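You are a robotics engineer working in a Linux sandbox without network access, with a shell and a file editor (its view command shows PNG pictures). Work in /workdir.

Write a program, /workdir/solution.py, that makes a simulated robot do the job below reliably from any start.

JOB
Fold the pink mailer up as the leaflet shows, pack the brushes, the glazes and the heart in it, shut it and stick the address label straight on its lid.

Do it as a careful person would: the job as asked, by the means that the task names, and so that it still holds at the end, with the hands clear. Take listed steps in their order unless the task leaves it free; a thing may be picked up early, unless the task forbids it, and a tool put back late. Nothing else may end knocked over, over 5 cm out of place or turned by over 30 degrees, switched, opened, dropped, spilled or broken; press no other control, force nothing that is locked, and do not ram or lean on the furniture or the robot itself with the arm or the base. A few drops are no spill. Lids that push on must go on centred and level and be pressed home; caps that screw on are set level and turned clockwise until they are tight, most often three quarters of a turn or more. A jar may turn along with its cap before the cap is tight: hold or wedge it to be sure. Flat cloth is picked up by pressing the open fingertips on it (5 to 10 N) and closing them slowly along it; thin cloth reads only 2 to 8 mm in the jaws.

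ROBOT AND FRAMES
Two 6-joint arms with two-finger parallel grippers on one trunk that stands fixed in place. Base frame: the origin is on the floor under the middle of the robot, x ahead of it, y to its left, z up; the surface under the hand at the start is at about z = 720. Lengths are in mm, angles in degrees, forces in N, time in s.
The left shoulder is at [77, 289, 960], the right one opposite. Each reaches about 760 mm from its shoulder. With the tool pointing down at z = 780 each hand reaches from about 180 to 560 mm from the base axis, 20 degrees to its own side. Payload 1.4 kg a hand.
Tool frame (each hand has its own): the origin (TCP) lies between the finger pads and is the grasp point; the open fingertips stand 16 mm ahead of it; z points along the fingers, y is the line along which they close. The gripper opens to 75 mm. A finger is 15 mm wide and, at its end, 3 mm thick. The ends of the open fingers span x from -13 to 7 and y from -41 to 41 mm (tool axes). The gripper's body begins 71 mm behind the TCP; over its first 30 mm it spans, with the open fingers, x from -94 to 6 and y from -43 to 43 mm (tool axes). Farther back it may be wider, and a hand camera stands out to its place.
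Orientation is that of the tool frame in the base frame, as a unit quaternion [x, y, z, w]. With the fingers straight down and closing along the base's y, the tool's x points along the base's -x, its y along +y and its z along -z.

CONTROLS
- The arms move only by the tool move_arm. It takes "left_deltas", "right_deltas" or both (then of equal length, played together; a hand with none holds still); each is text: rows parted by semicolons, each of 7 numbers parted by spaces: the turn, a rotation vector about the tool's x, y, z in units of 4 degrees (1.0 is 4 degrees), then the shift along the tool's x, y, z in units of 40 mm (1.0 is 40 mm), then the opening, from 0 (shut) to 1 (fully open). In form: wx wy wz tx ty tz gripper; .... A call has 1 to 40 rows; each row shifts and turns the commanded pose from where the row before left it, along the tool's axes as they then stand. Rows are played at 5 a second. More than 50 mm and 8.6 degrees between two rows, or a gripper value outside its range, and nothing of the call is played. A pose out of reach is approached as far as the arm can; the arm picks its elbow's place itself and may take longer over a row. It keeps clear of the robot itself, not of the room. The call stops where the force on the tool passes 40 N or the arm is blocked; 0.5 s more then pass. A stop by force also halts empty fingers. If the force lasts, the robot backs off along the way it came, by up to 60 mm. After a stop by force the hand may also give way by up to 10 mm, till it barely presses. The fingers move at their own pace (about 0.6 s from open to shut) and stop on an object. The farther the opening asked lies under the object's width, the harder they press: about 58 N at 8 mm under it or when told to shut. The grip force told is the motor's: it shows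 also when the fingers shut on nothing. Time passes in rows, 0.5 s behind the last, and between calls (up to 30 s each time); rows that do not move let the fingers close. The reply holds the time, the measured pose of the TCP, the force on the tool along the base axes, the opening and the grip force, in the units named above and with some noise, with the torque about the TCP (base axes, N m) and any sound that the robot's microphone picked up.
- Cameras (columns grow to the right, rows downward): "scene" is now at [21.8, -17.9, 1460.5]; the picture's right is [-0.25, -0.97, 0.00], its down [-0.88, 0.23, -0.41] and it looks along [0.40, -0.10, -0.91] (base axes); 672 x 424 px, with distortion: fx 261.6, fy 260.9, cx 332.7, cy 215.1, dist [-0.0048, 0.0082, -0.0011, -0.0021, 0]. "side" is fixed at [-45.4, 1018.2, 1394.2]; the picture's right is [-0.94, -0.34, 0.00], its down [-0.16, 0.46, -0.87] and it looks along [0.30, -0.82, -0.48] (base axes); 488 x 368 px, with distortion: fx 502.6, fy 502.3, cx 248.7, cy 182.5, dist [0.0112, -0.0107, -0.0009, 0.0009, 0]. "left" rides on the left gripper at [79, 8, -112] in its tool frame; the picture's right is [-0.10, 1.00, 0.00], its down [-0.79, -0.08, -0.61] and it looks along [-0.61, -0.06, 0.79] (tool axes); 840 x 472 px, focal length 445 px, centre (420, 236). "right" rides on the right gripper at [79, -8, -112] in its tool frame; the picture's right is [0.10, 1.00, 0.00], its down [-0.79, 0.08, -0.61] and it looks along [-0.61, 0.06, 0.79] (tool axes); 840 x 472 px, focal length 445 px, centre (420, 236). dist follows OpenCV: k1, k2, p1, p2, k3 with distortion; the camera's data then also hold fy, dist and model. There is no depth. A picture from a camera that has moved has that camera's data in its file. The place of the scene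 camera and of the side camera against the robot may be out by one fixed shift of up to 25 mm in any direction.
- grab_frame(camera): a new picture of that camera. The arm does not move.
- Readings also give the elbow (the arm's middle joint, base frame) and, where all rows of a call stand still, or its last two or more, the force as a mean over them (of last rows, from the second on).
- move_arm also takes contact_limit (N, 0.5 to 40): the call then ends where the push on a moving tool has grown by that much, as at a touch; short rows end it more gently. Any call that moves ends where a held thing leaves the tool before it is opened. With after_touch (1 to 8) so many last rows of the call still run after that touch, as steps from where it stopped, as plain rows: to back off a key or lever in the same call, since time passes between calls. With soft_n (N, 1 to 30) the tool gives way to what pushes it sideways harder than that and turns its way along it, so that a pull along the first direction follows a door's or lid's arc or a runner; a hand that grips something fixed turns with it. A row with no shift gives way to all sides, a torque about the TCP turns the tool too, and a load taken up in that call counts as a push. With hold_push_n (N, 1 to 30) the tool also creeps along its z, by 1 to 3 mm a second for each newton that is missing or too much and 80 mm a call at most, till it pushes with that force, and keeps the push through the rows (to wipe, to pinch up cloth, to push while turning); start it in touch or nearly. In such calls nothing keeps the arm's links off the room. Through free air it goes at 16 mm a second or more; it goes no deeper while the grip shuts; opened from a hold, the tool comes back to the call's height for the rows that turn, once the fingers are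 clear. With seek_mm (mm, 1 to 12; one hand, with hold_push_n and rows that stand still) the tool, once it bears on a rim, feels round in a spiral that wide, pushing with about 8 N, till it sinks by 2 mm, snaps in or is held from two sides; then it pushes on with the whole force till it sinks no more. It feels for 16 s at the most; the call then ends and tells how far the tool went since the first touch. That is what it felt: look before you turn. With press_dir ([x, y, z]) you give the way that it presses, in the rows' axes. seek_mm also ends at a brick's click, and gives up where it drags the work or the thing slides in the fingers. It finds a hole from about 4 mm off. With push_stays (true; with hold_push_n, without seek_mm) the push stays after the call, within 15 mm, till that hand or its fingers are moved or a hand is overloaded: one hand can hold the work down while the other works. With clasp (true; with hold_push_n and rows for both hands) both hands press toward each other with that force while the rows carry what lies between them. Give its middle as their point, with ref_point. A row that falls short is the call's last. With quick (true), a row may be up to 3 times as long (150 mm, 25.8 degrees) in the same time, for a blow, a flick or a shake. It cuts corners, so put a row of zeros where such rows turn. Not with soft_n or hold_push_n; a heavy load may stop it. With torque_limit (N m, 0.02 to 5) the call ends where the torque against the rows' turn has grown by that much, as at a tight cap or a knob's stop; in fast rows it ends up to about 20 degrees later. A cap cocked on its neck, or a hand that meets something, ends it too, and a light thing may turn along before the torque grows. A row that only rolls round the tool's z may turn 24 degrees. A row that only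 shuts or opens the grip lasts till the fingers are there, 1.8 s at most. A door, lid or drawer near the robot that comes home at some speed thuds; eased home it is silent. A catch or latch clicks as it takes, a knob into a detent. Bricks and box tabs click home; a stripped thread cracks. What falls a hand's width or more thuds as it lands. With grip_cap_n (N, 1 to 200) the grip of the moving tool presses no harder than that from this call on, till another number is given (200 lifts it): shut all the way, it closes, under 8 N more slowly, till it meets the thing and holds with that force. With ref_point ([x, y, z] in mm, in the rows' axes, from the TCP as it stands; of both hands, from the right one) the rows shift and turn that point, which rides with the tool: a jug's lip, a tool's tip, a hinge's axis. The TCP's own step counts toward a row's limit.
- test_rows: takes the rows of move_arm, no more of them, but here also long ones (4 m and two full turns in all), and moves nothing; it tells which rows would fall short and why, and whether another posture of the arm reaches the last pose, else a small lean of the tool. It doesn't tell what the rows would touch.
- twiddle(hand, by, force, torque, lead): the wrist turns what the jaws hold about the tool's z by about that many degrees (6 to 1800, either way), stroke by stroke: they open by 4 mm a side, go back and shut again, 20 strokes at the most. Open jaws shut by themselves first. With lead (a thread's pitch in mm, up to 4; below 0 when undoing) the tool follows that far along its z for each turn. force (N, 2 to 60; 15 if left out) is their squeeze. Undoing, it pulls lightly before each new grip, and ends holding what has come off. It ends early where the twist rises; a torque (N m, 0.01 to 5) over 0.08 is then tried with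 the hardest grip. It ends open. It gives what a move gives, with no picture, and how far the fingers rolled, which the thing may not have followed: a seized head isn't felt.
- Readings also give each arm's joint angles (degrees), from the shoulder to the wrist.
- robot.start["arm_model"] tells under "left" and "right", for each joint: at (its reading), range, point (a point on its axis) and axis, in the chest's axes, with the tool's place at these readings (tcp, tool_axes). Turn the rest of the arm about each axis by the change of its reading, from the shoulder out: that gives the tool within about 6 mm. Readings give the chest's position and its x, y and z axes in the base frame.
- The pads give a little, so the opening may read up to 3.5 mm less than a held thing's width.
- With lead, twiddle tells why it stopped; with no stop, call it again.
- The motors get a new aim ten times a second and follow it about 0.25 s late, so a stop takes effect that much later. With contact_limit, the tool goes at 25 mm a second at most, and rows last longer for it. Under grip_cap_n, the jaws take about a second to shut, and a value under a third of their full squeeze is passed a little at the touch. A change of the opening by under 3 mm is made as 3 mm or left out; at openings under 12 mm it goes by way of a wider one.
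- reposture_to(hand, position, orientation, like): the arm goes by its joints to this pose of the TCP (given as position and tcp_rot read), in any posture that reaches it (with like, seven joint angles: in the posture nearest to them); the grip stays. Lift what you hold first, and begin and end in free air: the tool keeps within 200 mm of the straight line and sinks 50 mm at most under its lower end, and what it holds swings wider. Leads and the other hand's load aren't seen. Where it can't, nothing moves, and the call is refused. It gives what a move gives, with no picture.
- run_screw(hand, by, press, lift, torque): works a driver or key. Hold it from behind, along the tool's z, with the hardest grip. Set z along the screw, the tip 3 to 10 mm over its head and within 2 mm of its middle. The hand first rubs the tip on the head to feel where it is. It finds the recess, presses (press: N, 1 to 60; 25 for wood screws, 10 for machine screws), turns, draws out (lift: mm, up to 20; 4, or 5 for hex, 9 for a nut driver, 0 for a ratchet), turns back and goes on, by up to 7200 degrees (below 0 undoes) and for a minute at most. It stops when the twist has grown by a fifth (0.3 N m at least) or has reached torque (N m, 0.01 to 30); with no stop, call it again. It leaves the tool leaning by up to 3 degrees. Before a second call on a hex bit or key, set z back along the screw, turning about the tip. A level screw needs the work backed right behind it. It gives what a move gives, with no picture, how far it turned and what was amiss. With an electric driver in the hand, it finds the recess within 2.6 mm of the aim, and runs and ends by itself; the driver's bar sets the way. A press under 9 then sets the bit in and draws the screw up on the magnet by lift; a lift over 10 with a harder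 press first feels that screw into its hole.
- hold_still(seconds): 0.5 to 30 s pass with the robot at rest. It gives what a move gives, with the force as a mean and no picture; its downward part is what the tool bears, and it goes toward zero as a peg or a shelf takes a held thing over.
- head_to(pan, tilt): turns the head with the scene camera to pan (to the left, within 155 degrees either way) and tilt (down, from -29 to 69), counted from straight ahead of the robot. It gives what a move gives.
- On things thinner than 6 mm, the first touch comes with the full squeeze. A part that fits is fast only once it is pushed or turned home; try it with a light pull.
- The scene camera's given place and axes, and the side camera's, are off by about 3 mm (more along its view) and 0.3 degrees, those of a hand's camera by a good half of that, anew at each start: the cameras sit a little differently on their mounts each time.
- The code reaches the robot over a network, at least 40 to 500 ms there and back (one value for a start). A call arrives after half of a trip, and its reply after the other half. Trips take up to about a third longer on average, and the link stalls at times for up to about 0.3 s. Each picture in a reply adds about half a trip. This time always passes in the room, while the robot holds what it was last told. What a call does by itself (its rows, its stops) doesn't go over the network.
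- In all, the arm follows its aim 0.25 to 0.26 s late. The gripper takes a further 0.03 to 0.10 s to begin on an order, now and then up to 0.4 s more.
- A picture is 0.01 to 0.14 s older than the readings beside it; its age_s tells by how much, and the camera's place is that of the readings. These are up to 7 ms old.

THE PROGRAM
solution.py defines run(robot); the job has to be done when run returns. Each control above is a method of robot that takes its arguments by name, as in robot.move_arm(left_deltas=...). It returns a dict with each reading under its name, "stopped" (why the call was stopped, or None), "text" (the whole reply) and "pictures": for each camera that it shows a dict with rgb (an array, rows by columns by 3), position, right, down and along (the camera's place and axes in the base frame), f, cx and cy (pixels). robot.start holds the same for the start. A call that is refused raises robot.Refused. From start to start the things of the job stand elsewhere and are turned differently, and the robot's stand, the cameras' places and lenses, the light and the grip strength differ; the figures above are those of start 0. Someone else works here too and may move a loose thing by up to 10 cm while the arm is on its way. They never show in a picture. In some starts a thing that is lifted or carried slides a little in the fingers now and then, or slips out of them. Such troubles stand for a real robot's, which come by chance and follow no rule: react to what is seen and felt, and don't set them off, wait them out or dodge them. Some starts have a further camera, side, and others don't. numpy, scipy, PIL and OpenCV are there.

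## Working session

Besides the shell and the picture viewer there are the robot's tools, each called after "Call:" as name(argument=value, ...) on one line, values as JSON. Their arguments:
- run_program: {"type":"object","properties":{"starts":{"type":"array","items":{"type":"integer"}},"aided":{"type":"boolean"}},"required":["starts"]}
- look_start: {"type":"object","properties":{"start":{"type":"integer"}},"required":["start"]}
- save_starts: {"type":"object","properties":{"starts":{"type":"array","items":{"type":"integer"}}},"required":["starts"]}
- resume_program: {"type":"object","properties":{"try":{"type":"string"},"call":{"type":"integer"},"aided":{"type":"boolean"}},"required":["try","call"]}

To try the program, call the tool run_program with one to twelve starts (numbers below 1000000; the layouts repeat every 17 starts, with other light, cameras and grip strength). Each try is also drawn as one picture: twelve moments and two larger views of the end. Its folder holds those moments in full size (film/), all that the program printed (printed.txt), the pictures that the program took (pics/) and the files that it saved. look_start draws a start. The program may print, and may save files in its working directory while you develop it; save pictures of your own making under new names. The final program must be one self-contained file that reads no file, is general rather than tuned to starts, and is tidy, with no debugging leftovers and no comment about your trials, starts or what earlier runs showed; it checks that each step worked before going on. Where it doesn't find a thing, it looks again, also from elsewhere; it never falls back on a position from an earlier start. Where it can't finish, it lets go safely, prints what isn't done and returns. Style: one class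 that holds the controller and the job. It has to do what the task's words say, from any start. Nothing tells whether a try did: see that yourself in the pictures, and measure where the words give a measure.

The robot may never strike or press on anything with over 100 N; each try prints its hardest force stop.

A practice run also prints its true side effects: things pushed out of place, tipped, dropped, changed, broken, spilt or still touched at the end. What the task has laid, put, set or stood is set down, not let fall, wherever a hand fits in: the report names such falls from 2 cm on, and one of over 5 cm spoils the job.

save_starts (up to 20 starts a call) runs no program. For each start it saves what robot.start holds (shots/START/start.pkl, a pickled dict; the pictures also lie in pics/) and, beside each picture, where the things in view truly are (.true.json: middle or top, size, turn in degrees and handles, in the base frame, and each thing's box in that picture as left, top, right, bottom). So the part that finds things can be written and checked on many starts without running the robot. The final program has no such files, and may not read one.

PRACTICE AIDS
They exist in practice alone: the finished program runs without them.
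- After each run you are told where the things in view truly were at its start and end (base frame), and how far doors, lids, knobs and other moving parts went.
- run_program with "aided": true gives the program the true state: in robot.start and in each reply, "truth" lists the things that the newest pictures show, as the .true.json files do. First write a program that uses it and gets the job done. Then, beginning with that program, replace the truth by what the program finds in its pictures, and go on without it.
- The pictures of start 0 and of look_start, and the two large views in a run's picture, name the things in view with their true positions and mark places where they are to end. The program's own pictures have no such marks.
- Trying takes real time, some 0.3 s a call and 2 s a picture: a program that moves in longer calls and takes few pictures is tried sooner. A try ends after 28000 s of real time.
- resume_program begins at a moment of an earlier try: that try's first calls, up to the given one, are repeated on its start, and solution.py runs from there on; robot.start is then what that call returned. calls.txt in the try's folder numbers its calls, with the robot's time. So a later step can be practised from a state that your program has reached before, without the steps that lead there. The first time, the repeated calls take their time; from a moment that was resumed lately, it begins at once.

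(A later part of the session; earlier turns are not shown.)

```bash
cd /workdir && ls dev && wc -l dev/*.py && cat dev/c0_head.py
```

```text
base.py
c0_head.py
c1_arm.py
c2_see.py
c3_move.py
c4_plan.py
c5_fold.py
c6_lid.py
c7_pack.py
c8_label.py
dry.py
e1.py
e10.py
e11.py
e12.py
e13.py
e14.py
e15.py
e16.py
e17.py
e18.py
e19.py
e2.py
e20.py
e21.py
e22.py
e23.py
e24.py
e25.py
e26.py
e27.py
e28.py
e29.py
e3.py
e30.py
e31.py
e32.py
e33.py
e34.py
e35.py
e4.py
e40.py
e41.py
e5.py
e6.py
e7.py
e8.py
e9.py
fake.py
harness.py
last.sh
lay.py
map1.py
map2.py
mk.sh
mont.py
old
old2
p1.py
p2.py
pdata.py
rect.py
t1.py
t10.py
t11.py
t12.py
t13.py
t14.py
t15.py
t2.py
t20.py
t21.py
t3.py
t4.py
t5.py
t6.py
t7.py
t8.py
t9.py
    53 dev/base.py
   308 dev/c0_head.py
   126 dev/c1_arm.py
   309 dev/c2_see.py
   108 dev/c3_move.py
   288 dev/c4_plan.py
   453 dev/c5_fold.py
    92 dev/c6_lid.py
    62 dev/c7_pack.py
    48 dev/c8_label.py
     7 dev/dry.py
    16 dev/e1.py
    15 dev/e10.py
     7 dev/e11.py
    26 dev/e12.py
    11 dev/e13.py
    16 dev/e14.py
    12 dev/e15.py
     7 dev/e16.py
     6 dev/e17.py
    26 dev/e18.py
    19 dev/e19.py
    18 dev/e2.py
    18 dev/e20.py
    24 dev/e21.py
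    11 dev/e22.py
     8 dev/e23.py
    15 dev/e24.py
    13 dev/e25.py
    12 dev/e26.py
    10 dev/e27.py
    12 dev/e28.py
     9 dev/e29.py
    18 dev/e3.py
    13 dev/e30.py
    12 dev/e31.py
    10 dev/e32.py
     8 dev/e33.py
    18 dev/e34.py
     8 dev/e35.py
    24 dev/e4.py
    13 dev/e40.py
    21 dev/e41.py
     8 dev/e5.py
    18 dev/e6.py
    23 dev/e7.py
    12 dev/e8.py
    40 dev/e9.py
    29 dev/fake.py
    94 dev/harness.py
    27 dev/lay.py
    55 dev/map1.py
     6 dev/map2.py
    21 dev/mont.py
    30 dev/p1.py
    40 dev/p2.py
    24 dev/pdata.py
    20 dev/rect.py
     3 dev/t1.py
    11 dev/t10.py
    20 dev/t11.py
    15 dev/t12.py
    10 dev/t13.py
     8 dev/t14.py
    16 dev/t15.py
    31 dev/t2.py
     9 dev/t20.py
     8 dev/t21.py
    16 dev/t3.py
    13 dev/t4.py
    12 dev/t5.py
    18 dev/t6.py
    55 dev/t7.py
    21 dev/t8.py
    30 dev/t9.py
  3053 total
"""Fold a roll-end mailer, pack it, shut it and label it, with two soft arms and their cameras."""
from itertools import chain, islice
from types import SimpleNamespace

import cv2
import numpy as np
from scipy.ndimage import map_coordinates
from scipy.spatial.distance import cdist
from scipy.spatial.transform import Rotation

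HANDS = ('left', 'right')
OTHER = {'left': 'right', 'right': 'left'}
SIDE = {'left': -1, 'right': 1}     # sign of the mailer's X on each hand's side
TABLE = 720.0                       # height of the table top
CARD = 2.5                          # thickness of the card
TIP = 16.0                          # the fingertips stand this far ahead of the TCP
PINCH = 56.0                        # the opening with which the fingers come down over a standing panel
DOWN = np.diag([-1.0, 1.0, -1.0])   # tool pointing down, camera toward the robot
STIFFNESS = np.array([80, 80, 80, 10, 10, 10.0])            # of the joints, N m a radian
FRICTION = np.array([0.2, 0.6, 0.48, 0.25, 0.2, 0.22])      # degrees by which the joints trail
# A finger from its tip backward: z, the x of its sloping back, its thickness. Its front is at x = 7.
FINGER = ((16, -4, 2), (8, -11, 3.5), (0, -18, 5), (-9, -27, 7), (-19, -38, 11), (-30, -50, 15),
          (-38, -72, 18), (-46, -95, 21), (-58, -95, 22))


class Failed(Exception):
    """A step of the job could not be done."""


# ---------------------------------------------------------------- geometry

def unit(v):
    v = np.asarray(v, float)
    return v / np.linalg.norm(v)


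def turn(vector):
    """Rotation matrix of a rotation vector in degrees."""
    return cv2.Rodrigues(np.radians(np.asarray(vector, float)))[0]


def rx(a):
    return turn([a, 0, 0])


def ry(a):
    return turn([0, a, 0])


def rz(a):
    return turn([0, 0, a])


def rotvec(R):
    return np.degrees(Rotation.from_matrix(R).as_rotvec())


def pose(p=(0, 0, 0), R=np.eye(3)):
    T = np.eye(4)
    T[:3, :3], T[:3, 3] = R, p
    return T


def inverse(T):
    return pose(-T[:3, :3].T @ T[:3, 3], T[:3, :3].T)


def about(point, R):
    """The motion that turns by R about a point."""
    return pose(point - R @ point, R)


def apply(T, points):
    return np.asarray(points, float) @ T[:3, :3].T + T[:3, 3]


def nudge(v):
    return pose(v[:3], turn(v[3:6]))


def difference(A, B):
    """Shift and turn that lead from pose B to pose A, along the outer axes."""
    return np.r_[A[:3, 3] - B[:3, 3], rotvec(A[:3, :3] @ B[:3, :3].T)]


def blend(A, B, share):
    d = difference(B, A) * share
    return pose(A[:3, 3] + d[:3], turn(d[3:]) @ A[:3, :3])


def between(A, B, step, swing):
    """Poses after A up to B, at most `step` mm and `swing` degrees apart."""
    d = difference(B, A)
    n = int(max(1, np.ceil(np.linalg.norm(d[:3]) / step), np.ceil(np.linalg.norm(d[3:]) / swing)))
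    return [blend(A, B, i / n) for i in range(1, n + 1)]


def wrap(angle, period=360.0):
    return (angle + period / 2) % period - period / 2


def project(cam, T, points):
    """Pixels and depths of points, seen by a camera at pose T."""
    c = (points - T[:3, 3]) @ T[:3, :3]
    depth = np.maximum(c[..., 2], 1.0)
    x, y = c[..., 0] / depth, c[..., 1] / depth
    if cam.dist is not None:
        k1, k2, p1, p2, k3 = cam.dist
        r2 = np.minimum(x * x + y * y, 4.0)
        k = 1 + r2 * (k1 + r2 * (k2 + r2 * k3))
        x, y = (x * k + 2 * p1 * x * y + p2 * (r2 + 2 * x * x),
                y * k + 2 * p2 * x * y + p1 * (r2 + 2 * y * y))
    return np.stack([cam.fx * x + cam.cx, cam.fy * y + cam.cy], -1), c[..., 2]


def sample(image, uv, outside=np.nan):
    return map_coordinates(image, [uv[..., 1], uv[..., 0]], order=1, cval=outside)


def prism(T, outline, low, high):
    """A convex, anticlockwise outline drawn out along the z of a frame."""
    corners = np.array(outline, float)
    edges = np.roll(corners, -1, 0) - corners
    normals = edges[:, ::-1] * [1, -1] / np.linalg.norm(edges, axis=1)[:, None]
    return SimpleNamespace(T=T, normals=normals, limits=(normals * corners).sum(1), low=low, high=high)


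def oblong(length, width, y=0.0):
    return np.array([(1, -1), (1, 1), (-1, 1), (-1, -1)]) * [length / 2, width / 2] + [0, y]


def disc(radius, x=0.0):
    t = np.linspace(0, 2 * np.pi, 24, endpoint=False)
    return np.c_[x + radius * np.cos(t), radius * np.sin(t)]


def block(T, length, width, low, high):
    return prism(T, oblong(length, width), low, high)


def distance(solid, points):
    p = (points - solid.T[:3, 3]) @ solid.T[:3, :3]
    across = (p[..., :2] @ solid.normals.T - solid.limits).max(-1)
    up = np.maximum(solid.low - p[..., 2], p[..., 2] - solid.high)
    return np.where((across > 0) & (up > 0), np.hypot(across, up), np.maximum(across, up))


PLATE = block(pose([-20, 0, 0]), 410, 1000, 785, 918)       # the slab that the arms stand on, with their margin


def tilted(forward, leftward, twist):
    """The tool pointing down, twisted about the vertical, its fingers then swung forward and to the left."""
    return turn([leftward, -forward, 0]) @ rz(twist) @ DOWN


def hand_shape(opening):
    """Balls (x, y, z, radius) that cover the hand, in the tool's frame."""
    balls = [(x, s * (opening / 2 + y), z, 0)
             for z, back, thick in FINGER for x in np.linspace(back, 7, 2 + int(-back / 24))
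             for s in (-1, 1) for y in (0, thick)]
    balls += [(x, y, -62, 6) for x in (-89, -45, 0) for y in (-44, 44)]
    balls += [(x, y, -84, 15) for x in (-79, -44, -9) for y in (-28, 0, 28)]
    balls += [(-44, 0, -118, 34), (-44, 0, -142, 34), (10, 0, -122, 16), (45, 0, -125, 18), (76, 0, -122, 26)]
    return np.array(balls, float)


SHUT_TIP = np.array([(x, s * np.interp(-z, -np.array(FINGER)[:, 0], np.array(FINGER)[:, 2]), z)
                     for z in np.arange(TIP, -46, -2) for s in (-1, 1)
                     for x in (7, np.interp(-z, -np.array(FINGER)[:, 0], np.array(FINGER)[:, 1]))])


# ---------------------------------------------------------------- the mailer
# Its frame: origin on the table under the middle of the floor, X to the right, Y toward the lid.

def make_panels():
    """Each panel: parent, a point on its crease, the crease's direction, outline in the flat blank."""
    def whole(half):
        return half + [(-x, y) for x, y in half[::-1]]

    panels = {
        'floor': (None, (0, 0), (1, 0), whole([(98.2, -59), (98.2, 59)])),
        'front': ('floor', (0, -59), (-1, 0),
                  whole([(4, -111.5), (9, -115.5), (11, -121.9), (95, -121.9), (95, -59)])),
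        'back': ('floor', (0, 59), (1, 0), whole([(95, 59), (95, 122)])),
        'lid': ('back', (0, 122), (1, 0), whole([(87.7, 122), (87.7, 236.5)])),
        'flap': ('lid', (0, 236.5), (1, 0),
                 whole([(82.7, 236.5), (82.7, 273), (80, 283), (72, 291.3), (61, 294.2)])),
    }
    ear = [(95, 62), (146, 62), (150, 66), (150, 104), (124, 118.3), (95, 120)]
    for hand, s in SIDE.items():
        for name, parent, x, outline in (
                ('front ear', 'front', 95, [(x, -y) for x, y in ear[::-1]]),
                ('back ear', 'back', 95, ear),
                ('outer', 'floor', 98.2, [(98.2, -60.5), (161.2, -60.5), (161.2, 60.5), (98.2, 60.5)]),
                ('top', hand + ' outer', 161.2,
                 [(161.2, -56.7), (168.2, -56.4), (168.2, 56.4), (161.2, 56.7)]),
                ('inner', hand + ' top', 168.2,
                 [(168.2, -56.4), (229.3, -53.5), (229.3, 53.5), (168.2, 56.4)]),
                ('wing', 'lid', 87.7, [(87.7, 124), (97, 126.3), (105, 130), (115, 138), (128.3, 152.7),
                                       (141.1, 174.5), (141.1, 212), (87.7, 230.5)])):
            panels[f'{hand} {name}'] = (parent, (s * x, 0), (0, -s), [(s * u, v) for u, v in outline][::s])
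    return panels


def rim_points(outline, spacing=4.0):
    """Points along an anticlockwise outline, with their outward normals."""
    points, normals = [], []
    corners = np.array(outline, float)
    for a, b in zip(corners, np.roll(corners, -1, 0)):
        length = np.linalg.norm(b - a)
        d = (b - a) / length
        for t in np.linspace(2, length - 2, int(length / spacing)):
            points.append([*(a + d * t), CARD / 2])
            normals.append([d[1], -d[0], 0])
    return np.array(points), np.array(normals)


PANELS = make_panels()
CREASES = [name for name in PANELS if name != 'floor']
WALL = {hand: [f'{hand} {part}' for part in ('outer', 'top', 'inner', 'front ear', 'back ear')] for hand in HANDS}
HULLS = {name: prism(None, cv2.convexHull(np.float32(panel[3]))[:, 0], 0, CARD) for name, panel in PANELS.items()}
RIMS = {name: rim_points(panel[3]) for name, panel in PANELS.items()}


def crease_frame(name):
    """A frame on a panel's crease in the flat blank: x along the crease, y across the panel."""
    _, point, axis, _ = PANELS[name]
    return pose([*point, CARD / 2], rz(np.degrees(np.arctan2(axis[1], axis[0]))))


def spring(name, angle):
    """The torque in N mm with which a crease resists being bent this far for the first time."""
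    length = np.ptp(apply(inverse(crease_frame(name)), [(*p, 0) for p in PANELS[name][3]])[:, 0])
    return 0.017 * length * (8.4 + 0.4 * angle)


def panel_poses(angles):
    """For each panel the motion that takes it from the flat blank to its place at these crease angles."""
    poses = {'floor': np.eye(4)}
    for name in CREASES:
        parent, point, axis, _ = PANELS[name]
        R = turn(np.array([*axis, 0]) * angles.get(name, 0.0))
        poses[name] = poses[parent] @ about(np.array([*point, CARD / 2]), R)
    return poses


# Where the mailer is best placed for a step: its x, y and turn, and how much each may differ. Then spots beside it (X toward
# the working hand, Y) with the least x that keeps that hand off the robot and the most distance from its shoulder.
WISHES = {
    'ear': ((400, -40, -90), (60, 110, 25), [(150, 90, 300, 500)]),
    'front': ((420, -40, -90), (70, 110, 40), [(70, -222, 235, 450)]),
    'side': ((400, -40, -90), (60, 110, 25), [(230, 0, 290, 470), (330, 0, 250, 999)]),
    'back': ((395, -40, -90), (60, 110, 25), [(95, 100, 452, 468)]),
    'roll': ((410, -40, -90), (50, 110, 15), [(95, -120, 256, 999), (330, 10, 250, 999)]),
    'lid': ((412, -30, -91), (25, 70, 8), [(30, -130, 275, 999)]),
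}

# The goods: their measures (the jaws close across the width), where along their length they are gripped, and in the
# tray their turn, the row in which they are set down and the row to which they are then nudged.
GOODS = {
    'brushes': SimpleNamespace(length=130, width=28, height=16, handle=0, yaw=0, row=10, end=43.5),
    'glazes': SimpleNamespace(length=112, width=26, height=18, handle=0, yaw=0, row=1, end=16.5),
    'heart': SimpleNamespace(length=49, width=54, height=17, handle=-10, yaw=90, row=-25, end=None),
}


# ---------------------------------------------------------------- how things look from above

WHITE, WOOD, DARK, GREEN, PINK = (205, 203, 190), (140, 103, 62), (48, 50, 52), (115, 128, 125), (195, 140, 143)


def make_looks():
    """Each thing: the area that is compared, then its patches as outline, colour and the height of their sides."""
    t = np.linspace(0, 2 * np.pi, 60, endpoint=False)
    heart = 1.69 * np.c_[5 * np.cos(2 * t) - 13 * np.cos(t) + 2 * np.cos(3 * t) + np.cos(4 * t) - 2.54, 16 * np.sin(t) ** 3]
    pots = list(zip((-43, -14.3, 14.3, 43), ((165, 50, 42), (212, 175, 35), (62, 130, 65), (48, 88, 155))))
    label = [(oblong(50, 76), WHITE, 0), (oblong(37, 13, -22), (120, 120, 112), 0)]
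    label += [(oblong(length, 4.5, y) + [length / 2 - 21, 0], (140, 138, 130), 0)
              for length, y in ((30, 29), (31, 16), (40, 7), (41, -2))]
    return {
        'brushes': [oblong(148, 46), (oblong(130, 28), (55, 92, 145), 16), (oblong(113, 9), (115, 135, 165), 0)],
        'glazes': [oblong(128, 42), *[(disc(13, x), WHITE, 18) for x, _ in pots], *[(disc(8.8, x), c, 0) for x, c in pots]],
        'heart': [disc(38, -2), (heart, WHITE, 17)],
        'board': [np.r_[oblong(210, 280)[[0, 1, 2, 3, 0]], oblong(140, 205)[[0, 1, 2, 3, 0]]], (oblong(170, 240), WOOD, 10)],
        'label': [oblong(62, 88), *label],
        'feeder': [oblong(160, 190, 30), (oblong(120, 110, 49), DARK, 75), *label],
        'leaflet': [oblong(480, 44, -8), (oblong(420, 60, 30), WHITE, 0)],
    }


LOOKS = make_looks()
BOARD, FEEDER = 10.0, 75.0      # heights of the goods' board and of the label's feeder


# ---------------------------------------------------------------- what is estimated
# One Gaussian estimate holds the mailer's place and creases and the errors of the cameras and arms.

BOX = slice(0, 3)
FOLDS = slice(3, 3 + len(CREASES))
ERRORS = {'scene': slice(FOLDS.stop, FOLDS.stop + 6),
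          'left': slice(FOLDS.stop + 6, FOLDS.stop + 26),
          'right': slice(FOLDS.stop + 26, FOLDS.stop + 46)}
STATES = ERRORS['right'].stop
SCENE_SPREAD = [12, 12, 15, 0.3, 0.3, 0.3]
# An arm's errors: six joint offsets, shift and tilt of its base, the camera's mount, sag of the wrist.
ARM_SPREAD = [0.7, 0.8, 0.6, 3, 2.5, 3, 9, 4, 2, 0.5, 0.6, 1.5, 1.5, 2.5, 0.2, 0.2, 0.2, 0.02, 0.2, 0.4]
SHOT_SPREAD = [0.4, 0.4, 0.4, 0.08, 0.08, 0.08]     # what differs from one picture to the next
```

```bash
cd /workdir && cat dev/c1_arm.py
```

```text
class Packer:
    """The controller of the two arms, and the job."""

    def __init__(self, robot):
        self.robot = robot
        self.random = np.random.default_rng(0)
        self.things, self.places = {}, {}   # the solids to keep clear of, and the poses of things' tops
        self.edge = 0.0                     # x of the table's near edge
        self.carrier = None                 # the hand that has the mailer in its jaws
        self.planned = np.eye(4)            # the mailer's pose for which the present step was planned
        self.room, self.least = 9.0, 0.1    # the least room in the plans made so far, and the least that will do
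        self.arms = {hand: self.read_model(robot.start, hand) for hand in HANDS}
        self.take(robot.start)
        self.x = np.zeros(STATES)
        spread = np.zeros(STATES)
        spread[ERRORS['scene']] = SCENE_SPREAD
        for hand in HANDS:
            spread[ERRORS[hand]] = ARM_SPREAD
        self.P = np.diag(np.maximum(spread, 0.01) ** 2)
        for hand, arm in self.arms.items():
            arm.grip = min(1.0, arm.opening / 75)
            self.resync(hand)

    # ------------------------------------------------------------ kinematics

    @staticmethod
    def read_model(start, hand):
        """The arm's measures, from its joints as they stand when all of them read zero."""
        model, used = start['arm_model'][hand], [0, 1, 3, 4, 5, 6]
        T, p = pose(start['chest position']), []
        for i in used:
            p.append(apply(T, model['point'][i]))
            T = T @ about(np.array(model['point'][i]), turn(unit(model['axis'][i]) * -model['at'][i]))
        tcp, fore = apply(T, model['tcp']), p[3] - p[2]
        return SimpleNamespace(
            limits=np.array(model['range'])[used], base=np.r_[p[0][:2], p[1][2]],
            links=np.array([p[1][0] - p[0][0], p[2][2] - p[1][2], np.linalg.norm(fore), p[5][2] - p[3][2]]),
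            bend=np.arctan2(-fore[0], fore[2]), wrist=np.array([p[5][0] - tcp[0], 0, -abs(tcp[1] - p[4][1])]),
            q=None, way=np.zeros(6), cargo=np.zeros((0, 4)))

    def take(self, reply):
        """Keeps the readings of a reply."""
        self.reply = reply
        for hand, arm in self.arms.items():
            q = np.array(reply[hand + '_joint angles'])[[0, 1, 3, 4, 5, 6]]
            if arm.q is not None:
                arm.way = np.where(np.abs(q - arm.q) > 0.25, np.sign(q - arm.q), arm.way)
            arm.q = q
            arm.read = pose(reply[hand + '_position'], Rotation.from_quat(reply[hand + '_tcp_rot']).as_matrix())
            arm.opening = reply[hand + '_opening']
            arm.force = np.array(reply[hand + '_contact_force'])

    def chain(self, hand, q):
        """The tool's pose and the joints' places and axes, for one or many sets of joint angles."""
        arm, s = self.arms[hand], SIDE[hand]
        a = np.moveaxis(np.radians(q), -1, 0)[..., None]
        up, sin, cos = np.array([0, 0, 1.0]), np.sin(a), np.cos(a)
        out, side = cos[0] * [1, 0, 0] + sin[0] * [0, s, 0], cos[0] * [0, s, 0] - sin[0] * [1, 0, 0]
        points = [arm.base + 0 * out, arm.base + arm.links[0] * out]
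        for length, pitch in zip(arm.links[1:], (a[1], a[1] + a[2] - arm.bend, a[1] + a[2] + a[3])):
            link, across = np.sin(pitch) * out + np.cos(pitch) * up, np.cos(pitch) * out - np.sin(pitch) * up
            points.append(points[-1] + length * link)
        z = sin[4] * link + cos[4] * side
        x = cos[5] * across - sin[5] * (cos[4] * link - sin[4] * side)
        T = np.zeros(z.shape[:-1] + (4, 4))
        T[..., :3, :3] = np.stack([x, np.cross(z, x), z], -1)
        T[..., :3, 3], T[..., 3, 3] = points[-1] - T[..., :3, :3] @ arm.wrist, 1
        return T, np.stack(points + points[-1:], -2), s * np.stack([up + 0 * z, side, side, side, across, z], -2)

    def solve(self, hand, T):
        """Joint angles for one or many poses, and how many degrees are left to the nearest limit."""
        arm, mirror = self.arms[hand], np.array([1, SIDE[hand], 1])
        w = (T[..., :3, 3] + T[..., :3, :3] @ arm.wrist - arm.base) * mirror
        q1 = np.arctan2(w[..., 1], w[..., 0])
        (xo, xs, xu), (zo, zs, zu) = [
            (v[..., 0] * np.cos(q1) + v[..., 1] * np.sin(q1), v[..., 1] * np.cos(q1) - v[..., 0] * np.sin(q1), v[..., 2])
            for v in (T[..., :3, 0] * mirror, T[..., :3, 2] * mirror)]
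        q5, pitch = np.arccos(np.clip(zs, -1, 1)), np.arctan2(zo, zu) % (2 * np.pi)
        sin, cos = np.sin(pitch), np.cos(pitch)
        q6 = np.arctan2(xs * np.sin(q5) - (xo * sin + xu * cos) * zs, xo * cos - xu * sin)
        offset, upper, fore, last = arm.links
        r, h = np.hypot(w[..., 0], w[..., 1]) - offset - last * sin, w[..., 2] - last * cos
        span = (r * r + h * h - upper ** 2 - fore ** 2) / (2 * upper * fore)
        elbow = np.arccos(np.clip(span, -1, 1))
        q2 = np.arctan2(r, h) - np.arctan2(fore * np.sin(elbow), upper + fore * np.cos(elbow))
        q = np.degrees(np.stack([q1, q2, elbow + arm.bend, pitch - q2 - elbow - arm.bend, q5, q6], -1))
        margin = np.minimum(q - arm.limits[:, 0], arm.limits[:, 1] - q).min(-1)
        return q, np.minimum(margin, (0.97 - span) * 100)

    def load(self, hand, q):
        """Roughly the torques of the arm's own weight about its joints, in N m."""
        T, p, axes = self.chain(hand, q)
        torque = np.zeros(6)
        for centre, mass, last in (((p[1] + p[2]) / 2, 1.4, 2), ((p[2] + p[3]) / 2, 1.0, 3),
                                   (p[4] - 40 * SIDE[hand] * axes[4], 0.8, 4), (apply(T, [-44, 0, -100]), 0.7, 6)):
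            moment = np.cross(centre - p[:last], [0, 0, -0.00981 * mass])
            torque[:last] += (moment * axes[:last]).sum(1)
        return torque - [0, 10, 5, 0.5, 0, 0]

    def flaws(self, hand, errors, load, way=0.0):
        """How the arm's base truly stands, and what the joints truly have beyond their readings."""
        sag = load * [0, 0.035 + errors[17], 0, 0.7 + errors[18], 0.4 + errors[19], 0]
        play = way * np.array([0.11, 0.03, 0, 0.01, 0.05, 0.04])
        tilt = turn([errors[9] - 0.35 * SIDE[hand], errors[10] - 1.0, 0])
        return pose(errors[6:9]) @ about(self.arms[hand].base - [0, 0, 41], tilt), errors[:6] + sag - play

    def offset(self, hand, q, errors=None, way=0.0, load=None):
        """The motion that leads from where the tool is read to where it truly is."""
        base, more = self.flaws(hand, self.x[ERRORS[hand]] if errors is None else errors,
                                self.load(hand, q) if load is None else load, way)
        true, read = self.chain(hand, np.array([q + more, q]))[0]
        return base @ true @ inverse(read)

    def tool(self, hand):
        """The best estimate of where the tool truly is."""
        arm = self.arms[hand]
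        return self.offset(hand, arm.q, way=arm.way) @ arm.read

    def joints_for(self, hand, goal):
        """Joint readings at which the tool truly is at the goal, and the margin to the limits."""
        errors = self.x[ERRORS[hand]]
        q, margin = self.solve(hand, inverse(self.flaws(hand, errors, np.zeros(6))[0]) @ goal)
        q = q - self.flaws(hand, errors, self.load(hand, q - errors[:6]))[1]
        return q, self.solve(hand, self.chain(hand, q)[0])[1] if margin > -3 else margin
```

```bash
cd /workdir && cat dev/c2_see.py
```

```text
    # ------------------------------------------------------------ pictures

    def shot(self, name):
        """A new picture, with its camera's data and the measures of colour that are used."""
        return self.develop(name, self.robot.grab_frame(camera=name)['pictures'][name])

    def develop(self, name, picture):
        R = Rotation.from_matrix(np.array([picture[k] for k in ('right', 'down', 'along')]).T).as_matrix()
        rgb = cv2.GaussianBlur(picture['rgb'].astype(np.float32), (0, 0), 0.8)
        light = rgb.mean(-1)
        cam = SimpleNamespace(
            name=name, told=pose(picture['position'], R), fx=picture['f'], fy=picture.get('fy', picture['f']),
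            cx=picture['cx'], cy=picture['cy'], dist=picture.get('dist'), raw=picture['rgb'], rgb=rgb,
            light=light, pink=(rgb[..., 0] + rgb[..., 2] - 2 * rgb[..., 1]) / (light + 8))
        if name in HANDS:
            arm = self.arms[name]
            cam.q, cam.way, cam.load = arm.q, arm.way, self.load(name, arm.q)
        cam.hidden = self.robot_mask(cam)
        return cam

    def camera(self, cam, x=None):
        """The true pose of a picture's camera."""
        e = (self.x if x is None else x)[ERRORS[cam.name]]
        if cam.name == 'scene':
            return pose(cam.told[:3, 3] + e[:3], turn(e[3:]) @ cam.told[:3, :3])
        return self.offset(cam.name, cam.q, e, cam.way, cam.load) @ cam.told @ nudge(e[11:17])

    def robot_mask(self, cam):
        """Where the robot may hide things in a picture."""
        T, mask = self.camera(cam), np.zeros(cam.light.shape, np.uint8)
        solids = [[(x, y, z) for x in (-100, 158) for y in (-480, 480) for z in (830, 900)]]
        for hand, arm in self.arms.items():
            for side in (-1, 1):
                solids.append(apply(self.tool(hand), [(x, side * (arm.opening / 2 + y), z) for z, back, thick in FINGER
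                                                      for x in (back - 2, 9) for y in (-2, thick + 2)]))
            solids.append(apply(self.tool(hand), [(x, y, z) for x in (-95, 9) for y in (-50, 50) for z in (-50, -90)]))
            if hand != cam.name:
                p = self.chain(hand, arm.q)[1]
                solids.append(apply(self.tool(hand), [(x, y, z) for x in (0, 98) for y in (-22, 22) for z in (-104, -140)]))
                for centre in np.concatenate([np.linspace(p[a], p[b], 12) for a, b in ((0, 2), (2, 3), (3, 4))]):
                    uv, depth = project(cam, T, centre)
                    if depth > 60 and np.abs(uv).max() < 3000:
                        cv2.circle(mask, (int(uv[0]), int(uv[1])), int(cam.fx * 62 / depth), 1, -1)
        for corners in solids:
            uv, depth = project(cam, T, np.array(corners, float))
            if (depth > 15).sum() > 3:
                cv2.fillConvexPoly(mask, cv2.convexHull(np.int32(np.clip(uv[depth > 15], -9999, 9999))), 1)
        return mask.astype(np.float32)

    # ------------------------------------------------------------ following the mailer

    def box(self, x=None):
        x = self.x if x is None else x
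        return pose([x[0], x[1], TABLE], rz(x[2]))

    def angles(self, x=None):
        return dict(zip(CREASES, (self.x if x is None else x)[FOLDS]))

    def assume(self, index, value, spread):
        """Replaces one entry of the estimate."""
        self.x[index] = value
        self.P[index, :] = self.P[:, index] = 0
        self.P[index, index] = spread ** 2

    def expect(self, angles, spread):
        for name, angle in angles.items():
            self.assume(FOLDS.start + CREASES.index(name), angle, spread)

    def loosen(self, shift, swing):
        """Allows for the mailer having slid."""
        self.P[BOX, BOX] += np.diag([shift, shift, swing]) ** 2.0

    def silhouette(self, cam, T, poses):
        """The mailer as a camera at T, in the mailer's frame, would see it."""
        mask = np.zeros(cam.light.shape, np.uint8)
        for name, panel in PANELS.items():
            for z in (0.0, CARD):
                uv, depth = project(cam, T, apply(poses[name], [(*p, z) for p in panel[3]]))
                if depth.min() > 10:
                    cv2.fillPoly(mask, [np.round(uv * 8).astype(np.int32)], 1, shift=3)
        return mask.astype(np.float32)

    def outline(self, cam, T, poses):
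        """Points of the mailer's outline in a picture: panel, place in the blank, pixel and normal."""
        mask, found = self.silhouette(cam, T, poses), []
        for k, name in enumerate(PANELS):
            points, normals = RIMS[name]
            eye = apply(inverse(poses[name]), T[:3, 3])
            points = points + [0, 0, CARD / 2 * np.sign(eye[2] - CARD / 2)]
            uv, depth = project(cam, T, apply(poses[name], points))
            along = project(cam, T, apply(poses[name], points + np.cross(normals, [0, 0, 1])))[0] - uv
            out = project(cam, T, apply(poses[name], points + normals))[0] - uv
            n = np.c_[along[:, 1], -along[:, 0]] / (np.linalg.norm(along, axis=1)[:, None] + 1e-9)
            n *= np.sign((n * out).sum(1))[:, None]
            gap = (2 + 3.5 * cam.fx / np.maximum(depth, 30))[:, None]
            keep = ((depth > 30) & (sample(mask, uv + n * gap, 1) < 0.1) & (sample(mask, uv + n * 2 * gap, 1) < 0.1)
                    & (sample(mask, uv - n * 3, 0) > 0.9) & (sample(cam.hidden, uv, 1) < 0.1))
            found.append((np.full(keep.sum(), k), points[keep], uv[keep], n[keep]))
        return [np.concatenate(part) for part in zip(*found)]

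    @staticmethod
    def pink_edges(cam, uv, n, reach):
        """Along each normal the nearest step from pink to something that is neither pink nor the robot."""
        widest = np.ceil(reach.max())
        t = np.arange(-widest - 3, widest + 3.1, 0.5)
        line = uv[:, None] + n[:, None] * t[None, :, None]
        pink, light = sample(cam.pink, line), sample(cam.light, line)
        inner, outer, t = pink[:, :-12], pink[:, 12:], t[6:-6]
        step = (pink * light)[:, 4:-8] - (pink * light)[:, 8:-4]
        good = ((inner > 0.15) & (inner - outer > 0.2) & (outer < 0.12) & (light[:, 12:] > 0.55 * light[:, :-12])
                & (np.abs(t) <= reach[:, None]))
        score = np.where(good, step * (1 - 0.4 * np.abs(t) / reach[:, None]), 0)
        best = np.nan_to_num(score).argmax(1)
        return score[np.arange(len(best)), best] > 4, uv + n * t[best][:, None]

    def track(self, cam, rounds=9):
        """Fits the estimate to the mailer's outline in a picture. Returns False, and leaves it, if that fails."""
        start, prior = np.r_[self.x, np.zeros(6)], np.diag(np.r_[np.zeros(STATES), SHOT_SPREAD] ** 2)
        prior[:STATES, :STATES] = self.P
        x, known = start.copy(), np.linalg.inv(prior)
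        for turn_no in range(rounds):
            uv, n, J = self.outline_slopes(cam, x)
            if len(uv) < 12:
                return True
            doubt = np.sqrt(np.einsum('ij,jk,ik->i', J, prior, J))
            reach = np.clip(2.5 * doubt * 0.62 ** turn_no, 3, 70)
            found, seen = self.pink_edges(cam, uv, n, reach)
            miss = ((seen - uv) * n).sum(1)
            weight = found / (1 + (miss / (0.35 * reach)) ** 2) / np.maximum(1.5, 0.3 * reach) ** 2
            P = np.linalg.inv(known + J.T @ (J * weight[:, None]))
            x += P @ (known @ (start - x) + J.T @ (weight * miss))
        agree = (found & (np.abs(miss) < 2)).mean()
        self.tracked(cam, len(uv), agree, x[:STATES])
        if agree < 0.3:
            return len(uv) < 40
        self.x, self.P = x[:STATES], P[:STATES, :STATES]
        for hand, arm in self.arms.items():
            arm.goal = self.offset(hand, arm.aim) @ self.chain(hand, arm.aim)[0]
        return True

    def outline_slopes(self, cam, x):
        """The outline at an estimate, and how far it moves along its normals with each entry."""
        def view(x):
            return inverse(self.box(x)) @ self.camera(cam, x) @ nudge(x[STATES:])

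        T, poses = view(x), panel_poses(self.angles(x))
        panel, points, uv, n = self.outline(cam, T, poses)
        frames = np.array(list(poses.values()))[panel]
        places = np.einsum('nij,nj->ni', frames[:, :3, :3], points) + frames[:, :3, 3]
        J = np.zeros((len(uv), len(x)))
        for i in np.r_[BOX, ERRORS[cam.name], STATES:len(x)]:
            other = x.copy()
            other[i] += 0.01
            J[:, i] = ((project(cam, view(other), places)[0] - uv) * n).sum(1) / 0.01
        for k, name in enumerate(PANELS):
            while PANELS[name][0] and (panel == k).any():
                parent, point, axis, _ = PANELS[name]
                axis, arm = poses[parent][:3, :3] @ [*axis, 0], places[panel == k] - apply(poses[parent], [*point, 1])
                moved = project(cam, T, places[panel == k] + np.radians(0.1) * np.cross(axis, arm))[0]
                J[panel == k, FOLDS.start + CREASES.index(name)] = ((moved - uv[panel == k]) * n[panel == k]).sum(1) * 10
                name = parent
        return uv, n, J

    def top_view(self, cam, image, frame, half, scale, height=0.0):
        """A picture redrawn as seen from above, on a plane of a frame; `scale` is mm a pixel."""
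        X, Y = np.meshgrid(np.arange(-half[0], half[0] + 0.1, scale), np.arange(-half[1], half[1] + 0.1, scale))
        uv, depth = project(cam, self.camera(cam), apply(frame, np.stack([X, Y, np.full_like(X, height)], -1)))
        uv[depth < 20] = -99
        uv = np.clip(uv, -99, 9999).astype(np.float32)
        return cv2.remap(image, uv[..., 0], uv[..., 1], cv2.INTER_LINEAR)

    @staticmethod
    def votes(cam):
        """1 where a picture shows pink, -1 where it clearly shows something else, 0 where that is open."""
        return np.float32(np.where(cam.pink > 0.17, 1.0, np.where(cam.light > 60, -1.0, 0.0)) * (1 - cam.hidden))

    def search_mailer(self, cam, swing):
        """Seeks the mailer, folded as it is, over the whole table and within a swing of its turn."""
        frame, half, scale = pose([400, 0, TABLE]), (620, 780), 5.0
        view, poses = self.top_view(cam, self.votes(cam), frame, half, scale), panel_poses(self.angles())
        eye, best = self.camera(cam)[:3, 3] - self.box()[:3, 3], (-1.0, None)
        for yaw in self.x[2] + np.arange(-swing, swing + 1, 3):
            shape = np.zeros((141, 141), np.uint8)
            for name, panel in PANELS.items():
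                p = apply(pose(R=rz(yaw)) @ poses[name], [(*corner, 0) for corner in panel[3]])
                corners = (p + (p - eye) * p[:, 2:] / (eye[2] - p[:, 2:]))[:, :2] / scale + 70
                cv2.fillPoly(shape, [np.round(corners * 8).astype(np.int32)], 1, shift=3)
            shape = np.float32(2.0 * shape - cv2.dilate(shape, np.ones((9, 9))))
            _, score, _, (u, v) = cv2.minMaxLoc(cv2.matchTemplate(view, shape / np.abs(shape).sum(), cv2.TM_CCORR))
            best = max(best, (score, [400 - half[0] + (u + 70) * scale, -half[1] + (v + 70) * scale, wrap(yaw)]))
        self.note('searched', best[0], best[1])
        for i, spread in enumerate((12, 12, 3)):
            self.assume(i, best[1][i], spread)
        return best[0] > 0.3

    def gauge(self, cam, name, lowest, highest):
        """Corrects the expected angle of a crease to the nearest one that fits the pink in a picture."""
        T, votes, folds = inverse(self.box()) @ self.camera(cam), self.votes(cam), self.angles()
        angles = np.arange(lowest, highest + 1, 4.0)
        fit = np.array([(votes * self.silhouette(cam, T, panel_poses({**folds, name: a}))).sum() for a in angles])
        likely = angles[fit >= fit.max() - 15 - 0.2 * np.ptp(fit)]
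        self.note('gauge', name, 'expected %.0f' % folds[name], 'likely', likely[[0, -1]], 'range %.0f' % np.ptp(fit))
        if np.abs(likely - folds[name]).min() > 4:
            self.expect({name: angles[fit.argmax()]}, 6)

    # ------------------------------------------------------------ finding the other things

    @staticmethod
    def paint(look, yaw, scale, slant, ground):
        """A thing as it is redrawn from above, and the area to compare. `slant` is where its sides show."""
        size = int(np.linalg.norm(look[0], axis=1).max() / scale) + 1
        image, area = np.full((2 * size + 1, 2 * size + 1, 3), ground, np.uint8), np.zeros((2 * size + 1,) * 2, np.uint8)

        def fill(canvas, outline, colour, shift=0.0):
            corners = (outline @ rz(yaw)[:2, :2].T + shift) / scale + size
            cv2.fillPoly(canvas, [np.round(corners * 16).astype(np.int32)], colour, cv2.LINE_8, 4)

        fill(area, look[0], 1)
        for outline, colour, height in look[1:]:
            for depth in np.arange(0, height, scale):
                fill(image, outline, np.multiply(colour, 0.6 if sum(colour) > 200 else 0.8).tolist(), slant * depth)
        for outline, colour, _ in look[1:]:
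            fill(image, outline, colour)
        return cv2.GaussianBlur(image.astype(np.float32), (0, 0), 0.8), area.astype(np.float32)

    def match(self, cam, name, frame, reach, yaws, scale, ground):
        """The best likeness of a thing whose top lies in the plane of a frame, and its pose there."""
        eye = apply(inverse(frame), self.camera(cam)[:3, 3])
        half = (np.linalg.norm(LOOKS[name][0], axis=1).max() // scale + 1 + np.ceil(np.divide(reach, scale))) * scale
        seen = np.float32(self.top_view(cam, 1 - cam.hidden, frame, half, scale) > 0.99)
        view = (self.top_view(cam, cam.rgb, frame, half, scale) - 128) * seen[..., None]
        channels, squares, best = cv2.split(view), (view ** 2).sum(-1), (-1.0, frame)

        def sums(image, template):
            return cv2.matchTemplate(image, template, cv2.TM_CCORR).astype(float)

        for yaw in yaws:
            image, area = self.paint(LOOKS[name], yaw, scale, eye[:2] / eye[2], ground)
            image = (image - image[area > 0].mean(0)) * area[..., None]
            count = np.maximum(sums(seen, area), 1)
            view_sum = np.array([sums(channel, area) for channel in channels])
            image_sum = np.array([sums(seen, channel) for channel in cv2.split(image)])
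            both = sums(view, image) - (view_sum * image_sum).sum(0) / count
            view_spread = sums(squares, area) - (view_sum ** 2).sum(0) / count
            image_spread = sums(seen, (image ** 2).sum(-1)) - (image_sum ** 2).sum(0) / count
            whole = (image ** 2).sum()
            score = both / np.sqrt(np.maximum(view_spread, 0.15 * whole) * np.maximum(image_spread, 0.7 * whole))
            v, u = np.unravel_index(score.argmax(), score.shape)
            if score[v, u] > best[0]:
                shift = (np.array([u, v]) - (np.array(score.shape[::-1]) - 1) / 2) * scale
                best = (score[v, u], frame @ pose([*shift, 0], rz(yaw)))
        return best

    def locate(self, cam, name, frame, reach, swing, ground):
        """Seeks a thing within a reach and a swing of a frame, coarsely and then finely."""
        fine = np.linalg.norm(self.camera(cam)[:3, 3] - frame[:3, 3]) / cam.fx * 0.7
        coarse = max(np.ptp(LOOKS[name][0], axis=0).min() / 24, 1.4 * fine)
        frame = self.match(cam, name, frame, np.multiply(reach, (1, 1)), np.arange(-swing, swing + 1, 6), coarse, ground)[1]
        frame = self.match(cam, name, frame, (2 * coarse,) * 2, np.arange(-6, 6.1, 2), (coarse * fine) ** 0.5, ground)[1]
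        return self.match(cam, name, frame, (coarse,) * 2, np.arange(-1.5, 1.6, 0.5), fine, ground)

    def keep(self, name, T):
        """Notes where the top of a thing is, and the room that it takes up."""
        self.places[name] = T
        if name in GOODS:
            self.things[name] = block(T, GOODS[name].length, GOODS[name].width, -GOODS[name].height, 0)
        elif name == 'leaflet':
            self.things[name] = prism(T @ pose(R=rx(-25)), oblong(440, 300, 150), -200, 310)
        else:
            self.things[name] = prism(T, *{'board': (oblong(174, 244), -BOARD, 0), 'label': (oblong(56, 82), -4, 3),
                                           'feeder': (oblong(124, 122, 45), -FEEDER, 0)}[name])

    def find_things(self, cam):
        """Finds the furnishings, the board, the goods and the feeder in a picture of the whole table."""
        view = self.top_view(cam, cam.rgb * (1 - cam.hidden[..., None]), pose([550, 0, TABLE]), (350, 900), 5.0)
        x, y, light = np.arange(200, 901, 5), np.arange(-900, 901, 5), view.mean(-1)
        green = (view[..., 1] - view[..., 0]) / (light + 8)
        table, wood = (green > 0) & (light > 60), (green < -0.1) & (view[..., 2] < 0.9 * view[..., 1])
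        middle, far = np.abs(y) < 450, x > 450
        off = (table[middle].sum(0) < 0.15 * wood[middle].sum(0)) & (x < 450)
        self.edge = x[off].max(initial=0) + 5
        bare = table[:, far].sum(1) < 0.1 * (light[:, far] > 0).sum(1)
        for hand, s in SIDE.items():
            side = np.abs(y[bare & (-s * y > 400)]).min(initial=900) + 30
            self.things[hand + ' furniture'] = block(pose([800, -s * (side + 300), 0]), 800, 600, 0, 900 if s < 0 else 2000)
        for name, centre, top, reach, swing, ground in (
                ('leaflet', (720, 0), 0, (300, 250), 42, GREEN), ('feeder', (420, -420), FEEDER, 280, 66, GREEN),
                ('glazes', (450, 330), BOARD + GOODS['glazes'].height, 330, 180, WOOD)):
            score, T = self.locate(cam, name, pose([*centre, TABLE + top], rz(-90)), reach, swing, ground)
            self.note('found', name, '%.2f' % score, T[:3, 3])
            if score < 0.5:
                return False
            self.keep(name, T)
        self.keep('label', self.places['feeder'])
        board = pose([0, 0, -GOODS['glazes'].height]) @ self.places['glazes']
        self.keep('board', self.locate(cam, 'board', board, 100, 90, GREEN)[1])
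        for name, y in (('brushes', 75), ('heart', -75)):
            self.keep(name, board @ pose([0, y, GOODS[name].height], rz(-90 * (name == 'heart'))))
            self.seek(cam, name, 60, 180)
        return True

    def seek(self, cam, name, reach, swing, grounds=(WOOD,)):
        """Looks in a picture for one of the goods, or the label, near where it was. Returns whether it is there."""
        score, T = max((self.locate(cam, name, self.places[name], reach, swing, ground) for ground in grounds),
                       key=lambda found: found[0])
        self.note('seek', cam.name, name, '%.2f' % score, difference(T, self.places[name])[[0, 1, 5]])
        if score > 0.62:
            self.keep(name, T)
        return score > 0.62
```

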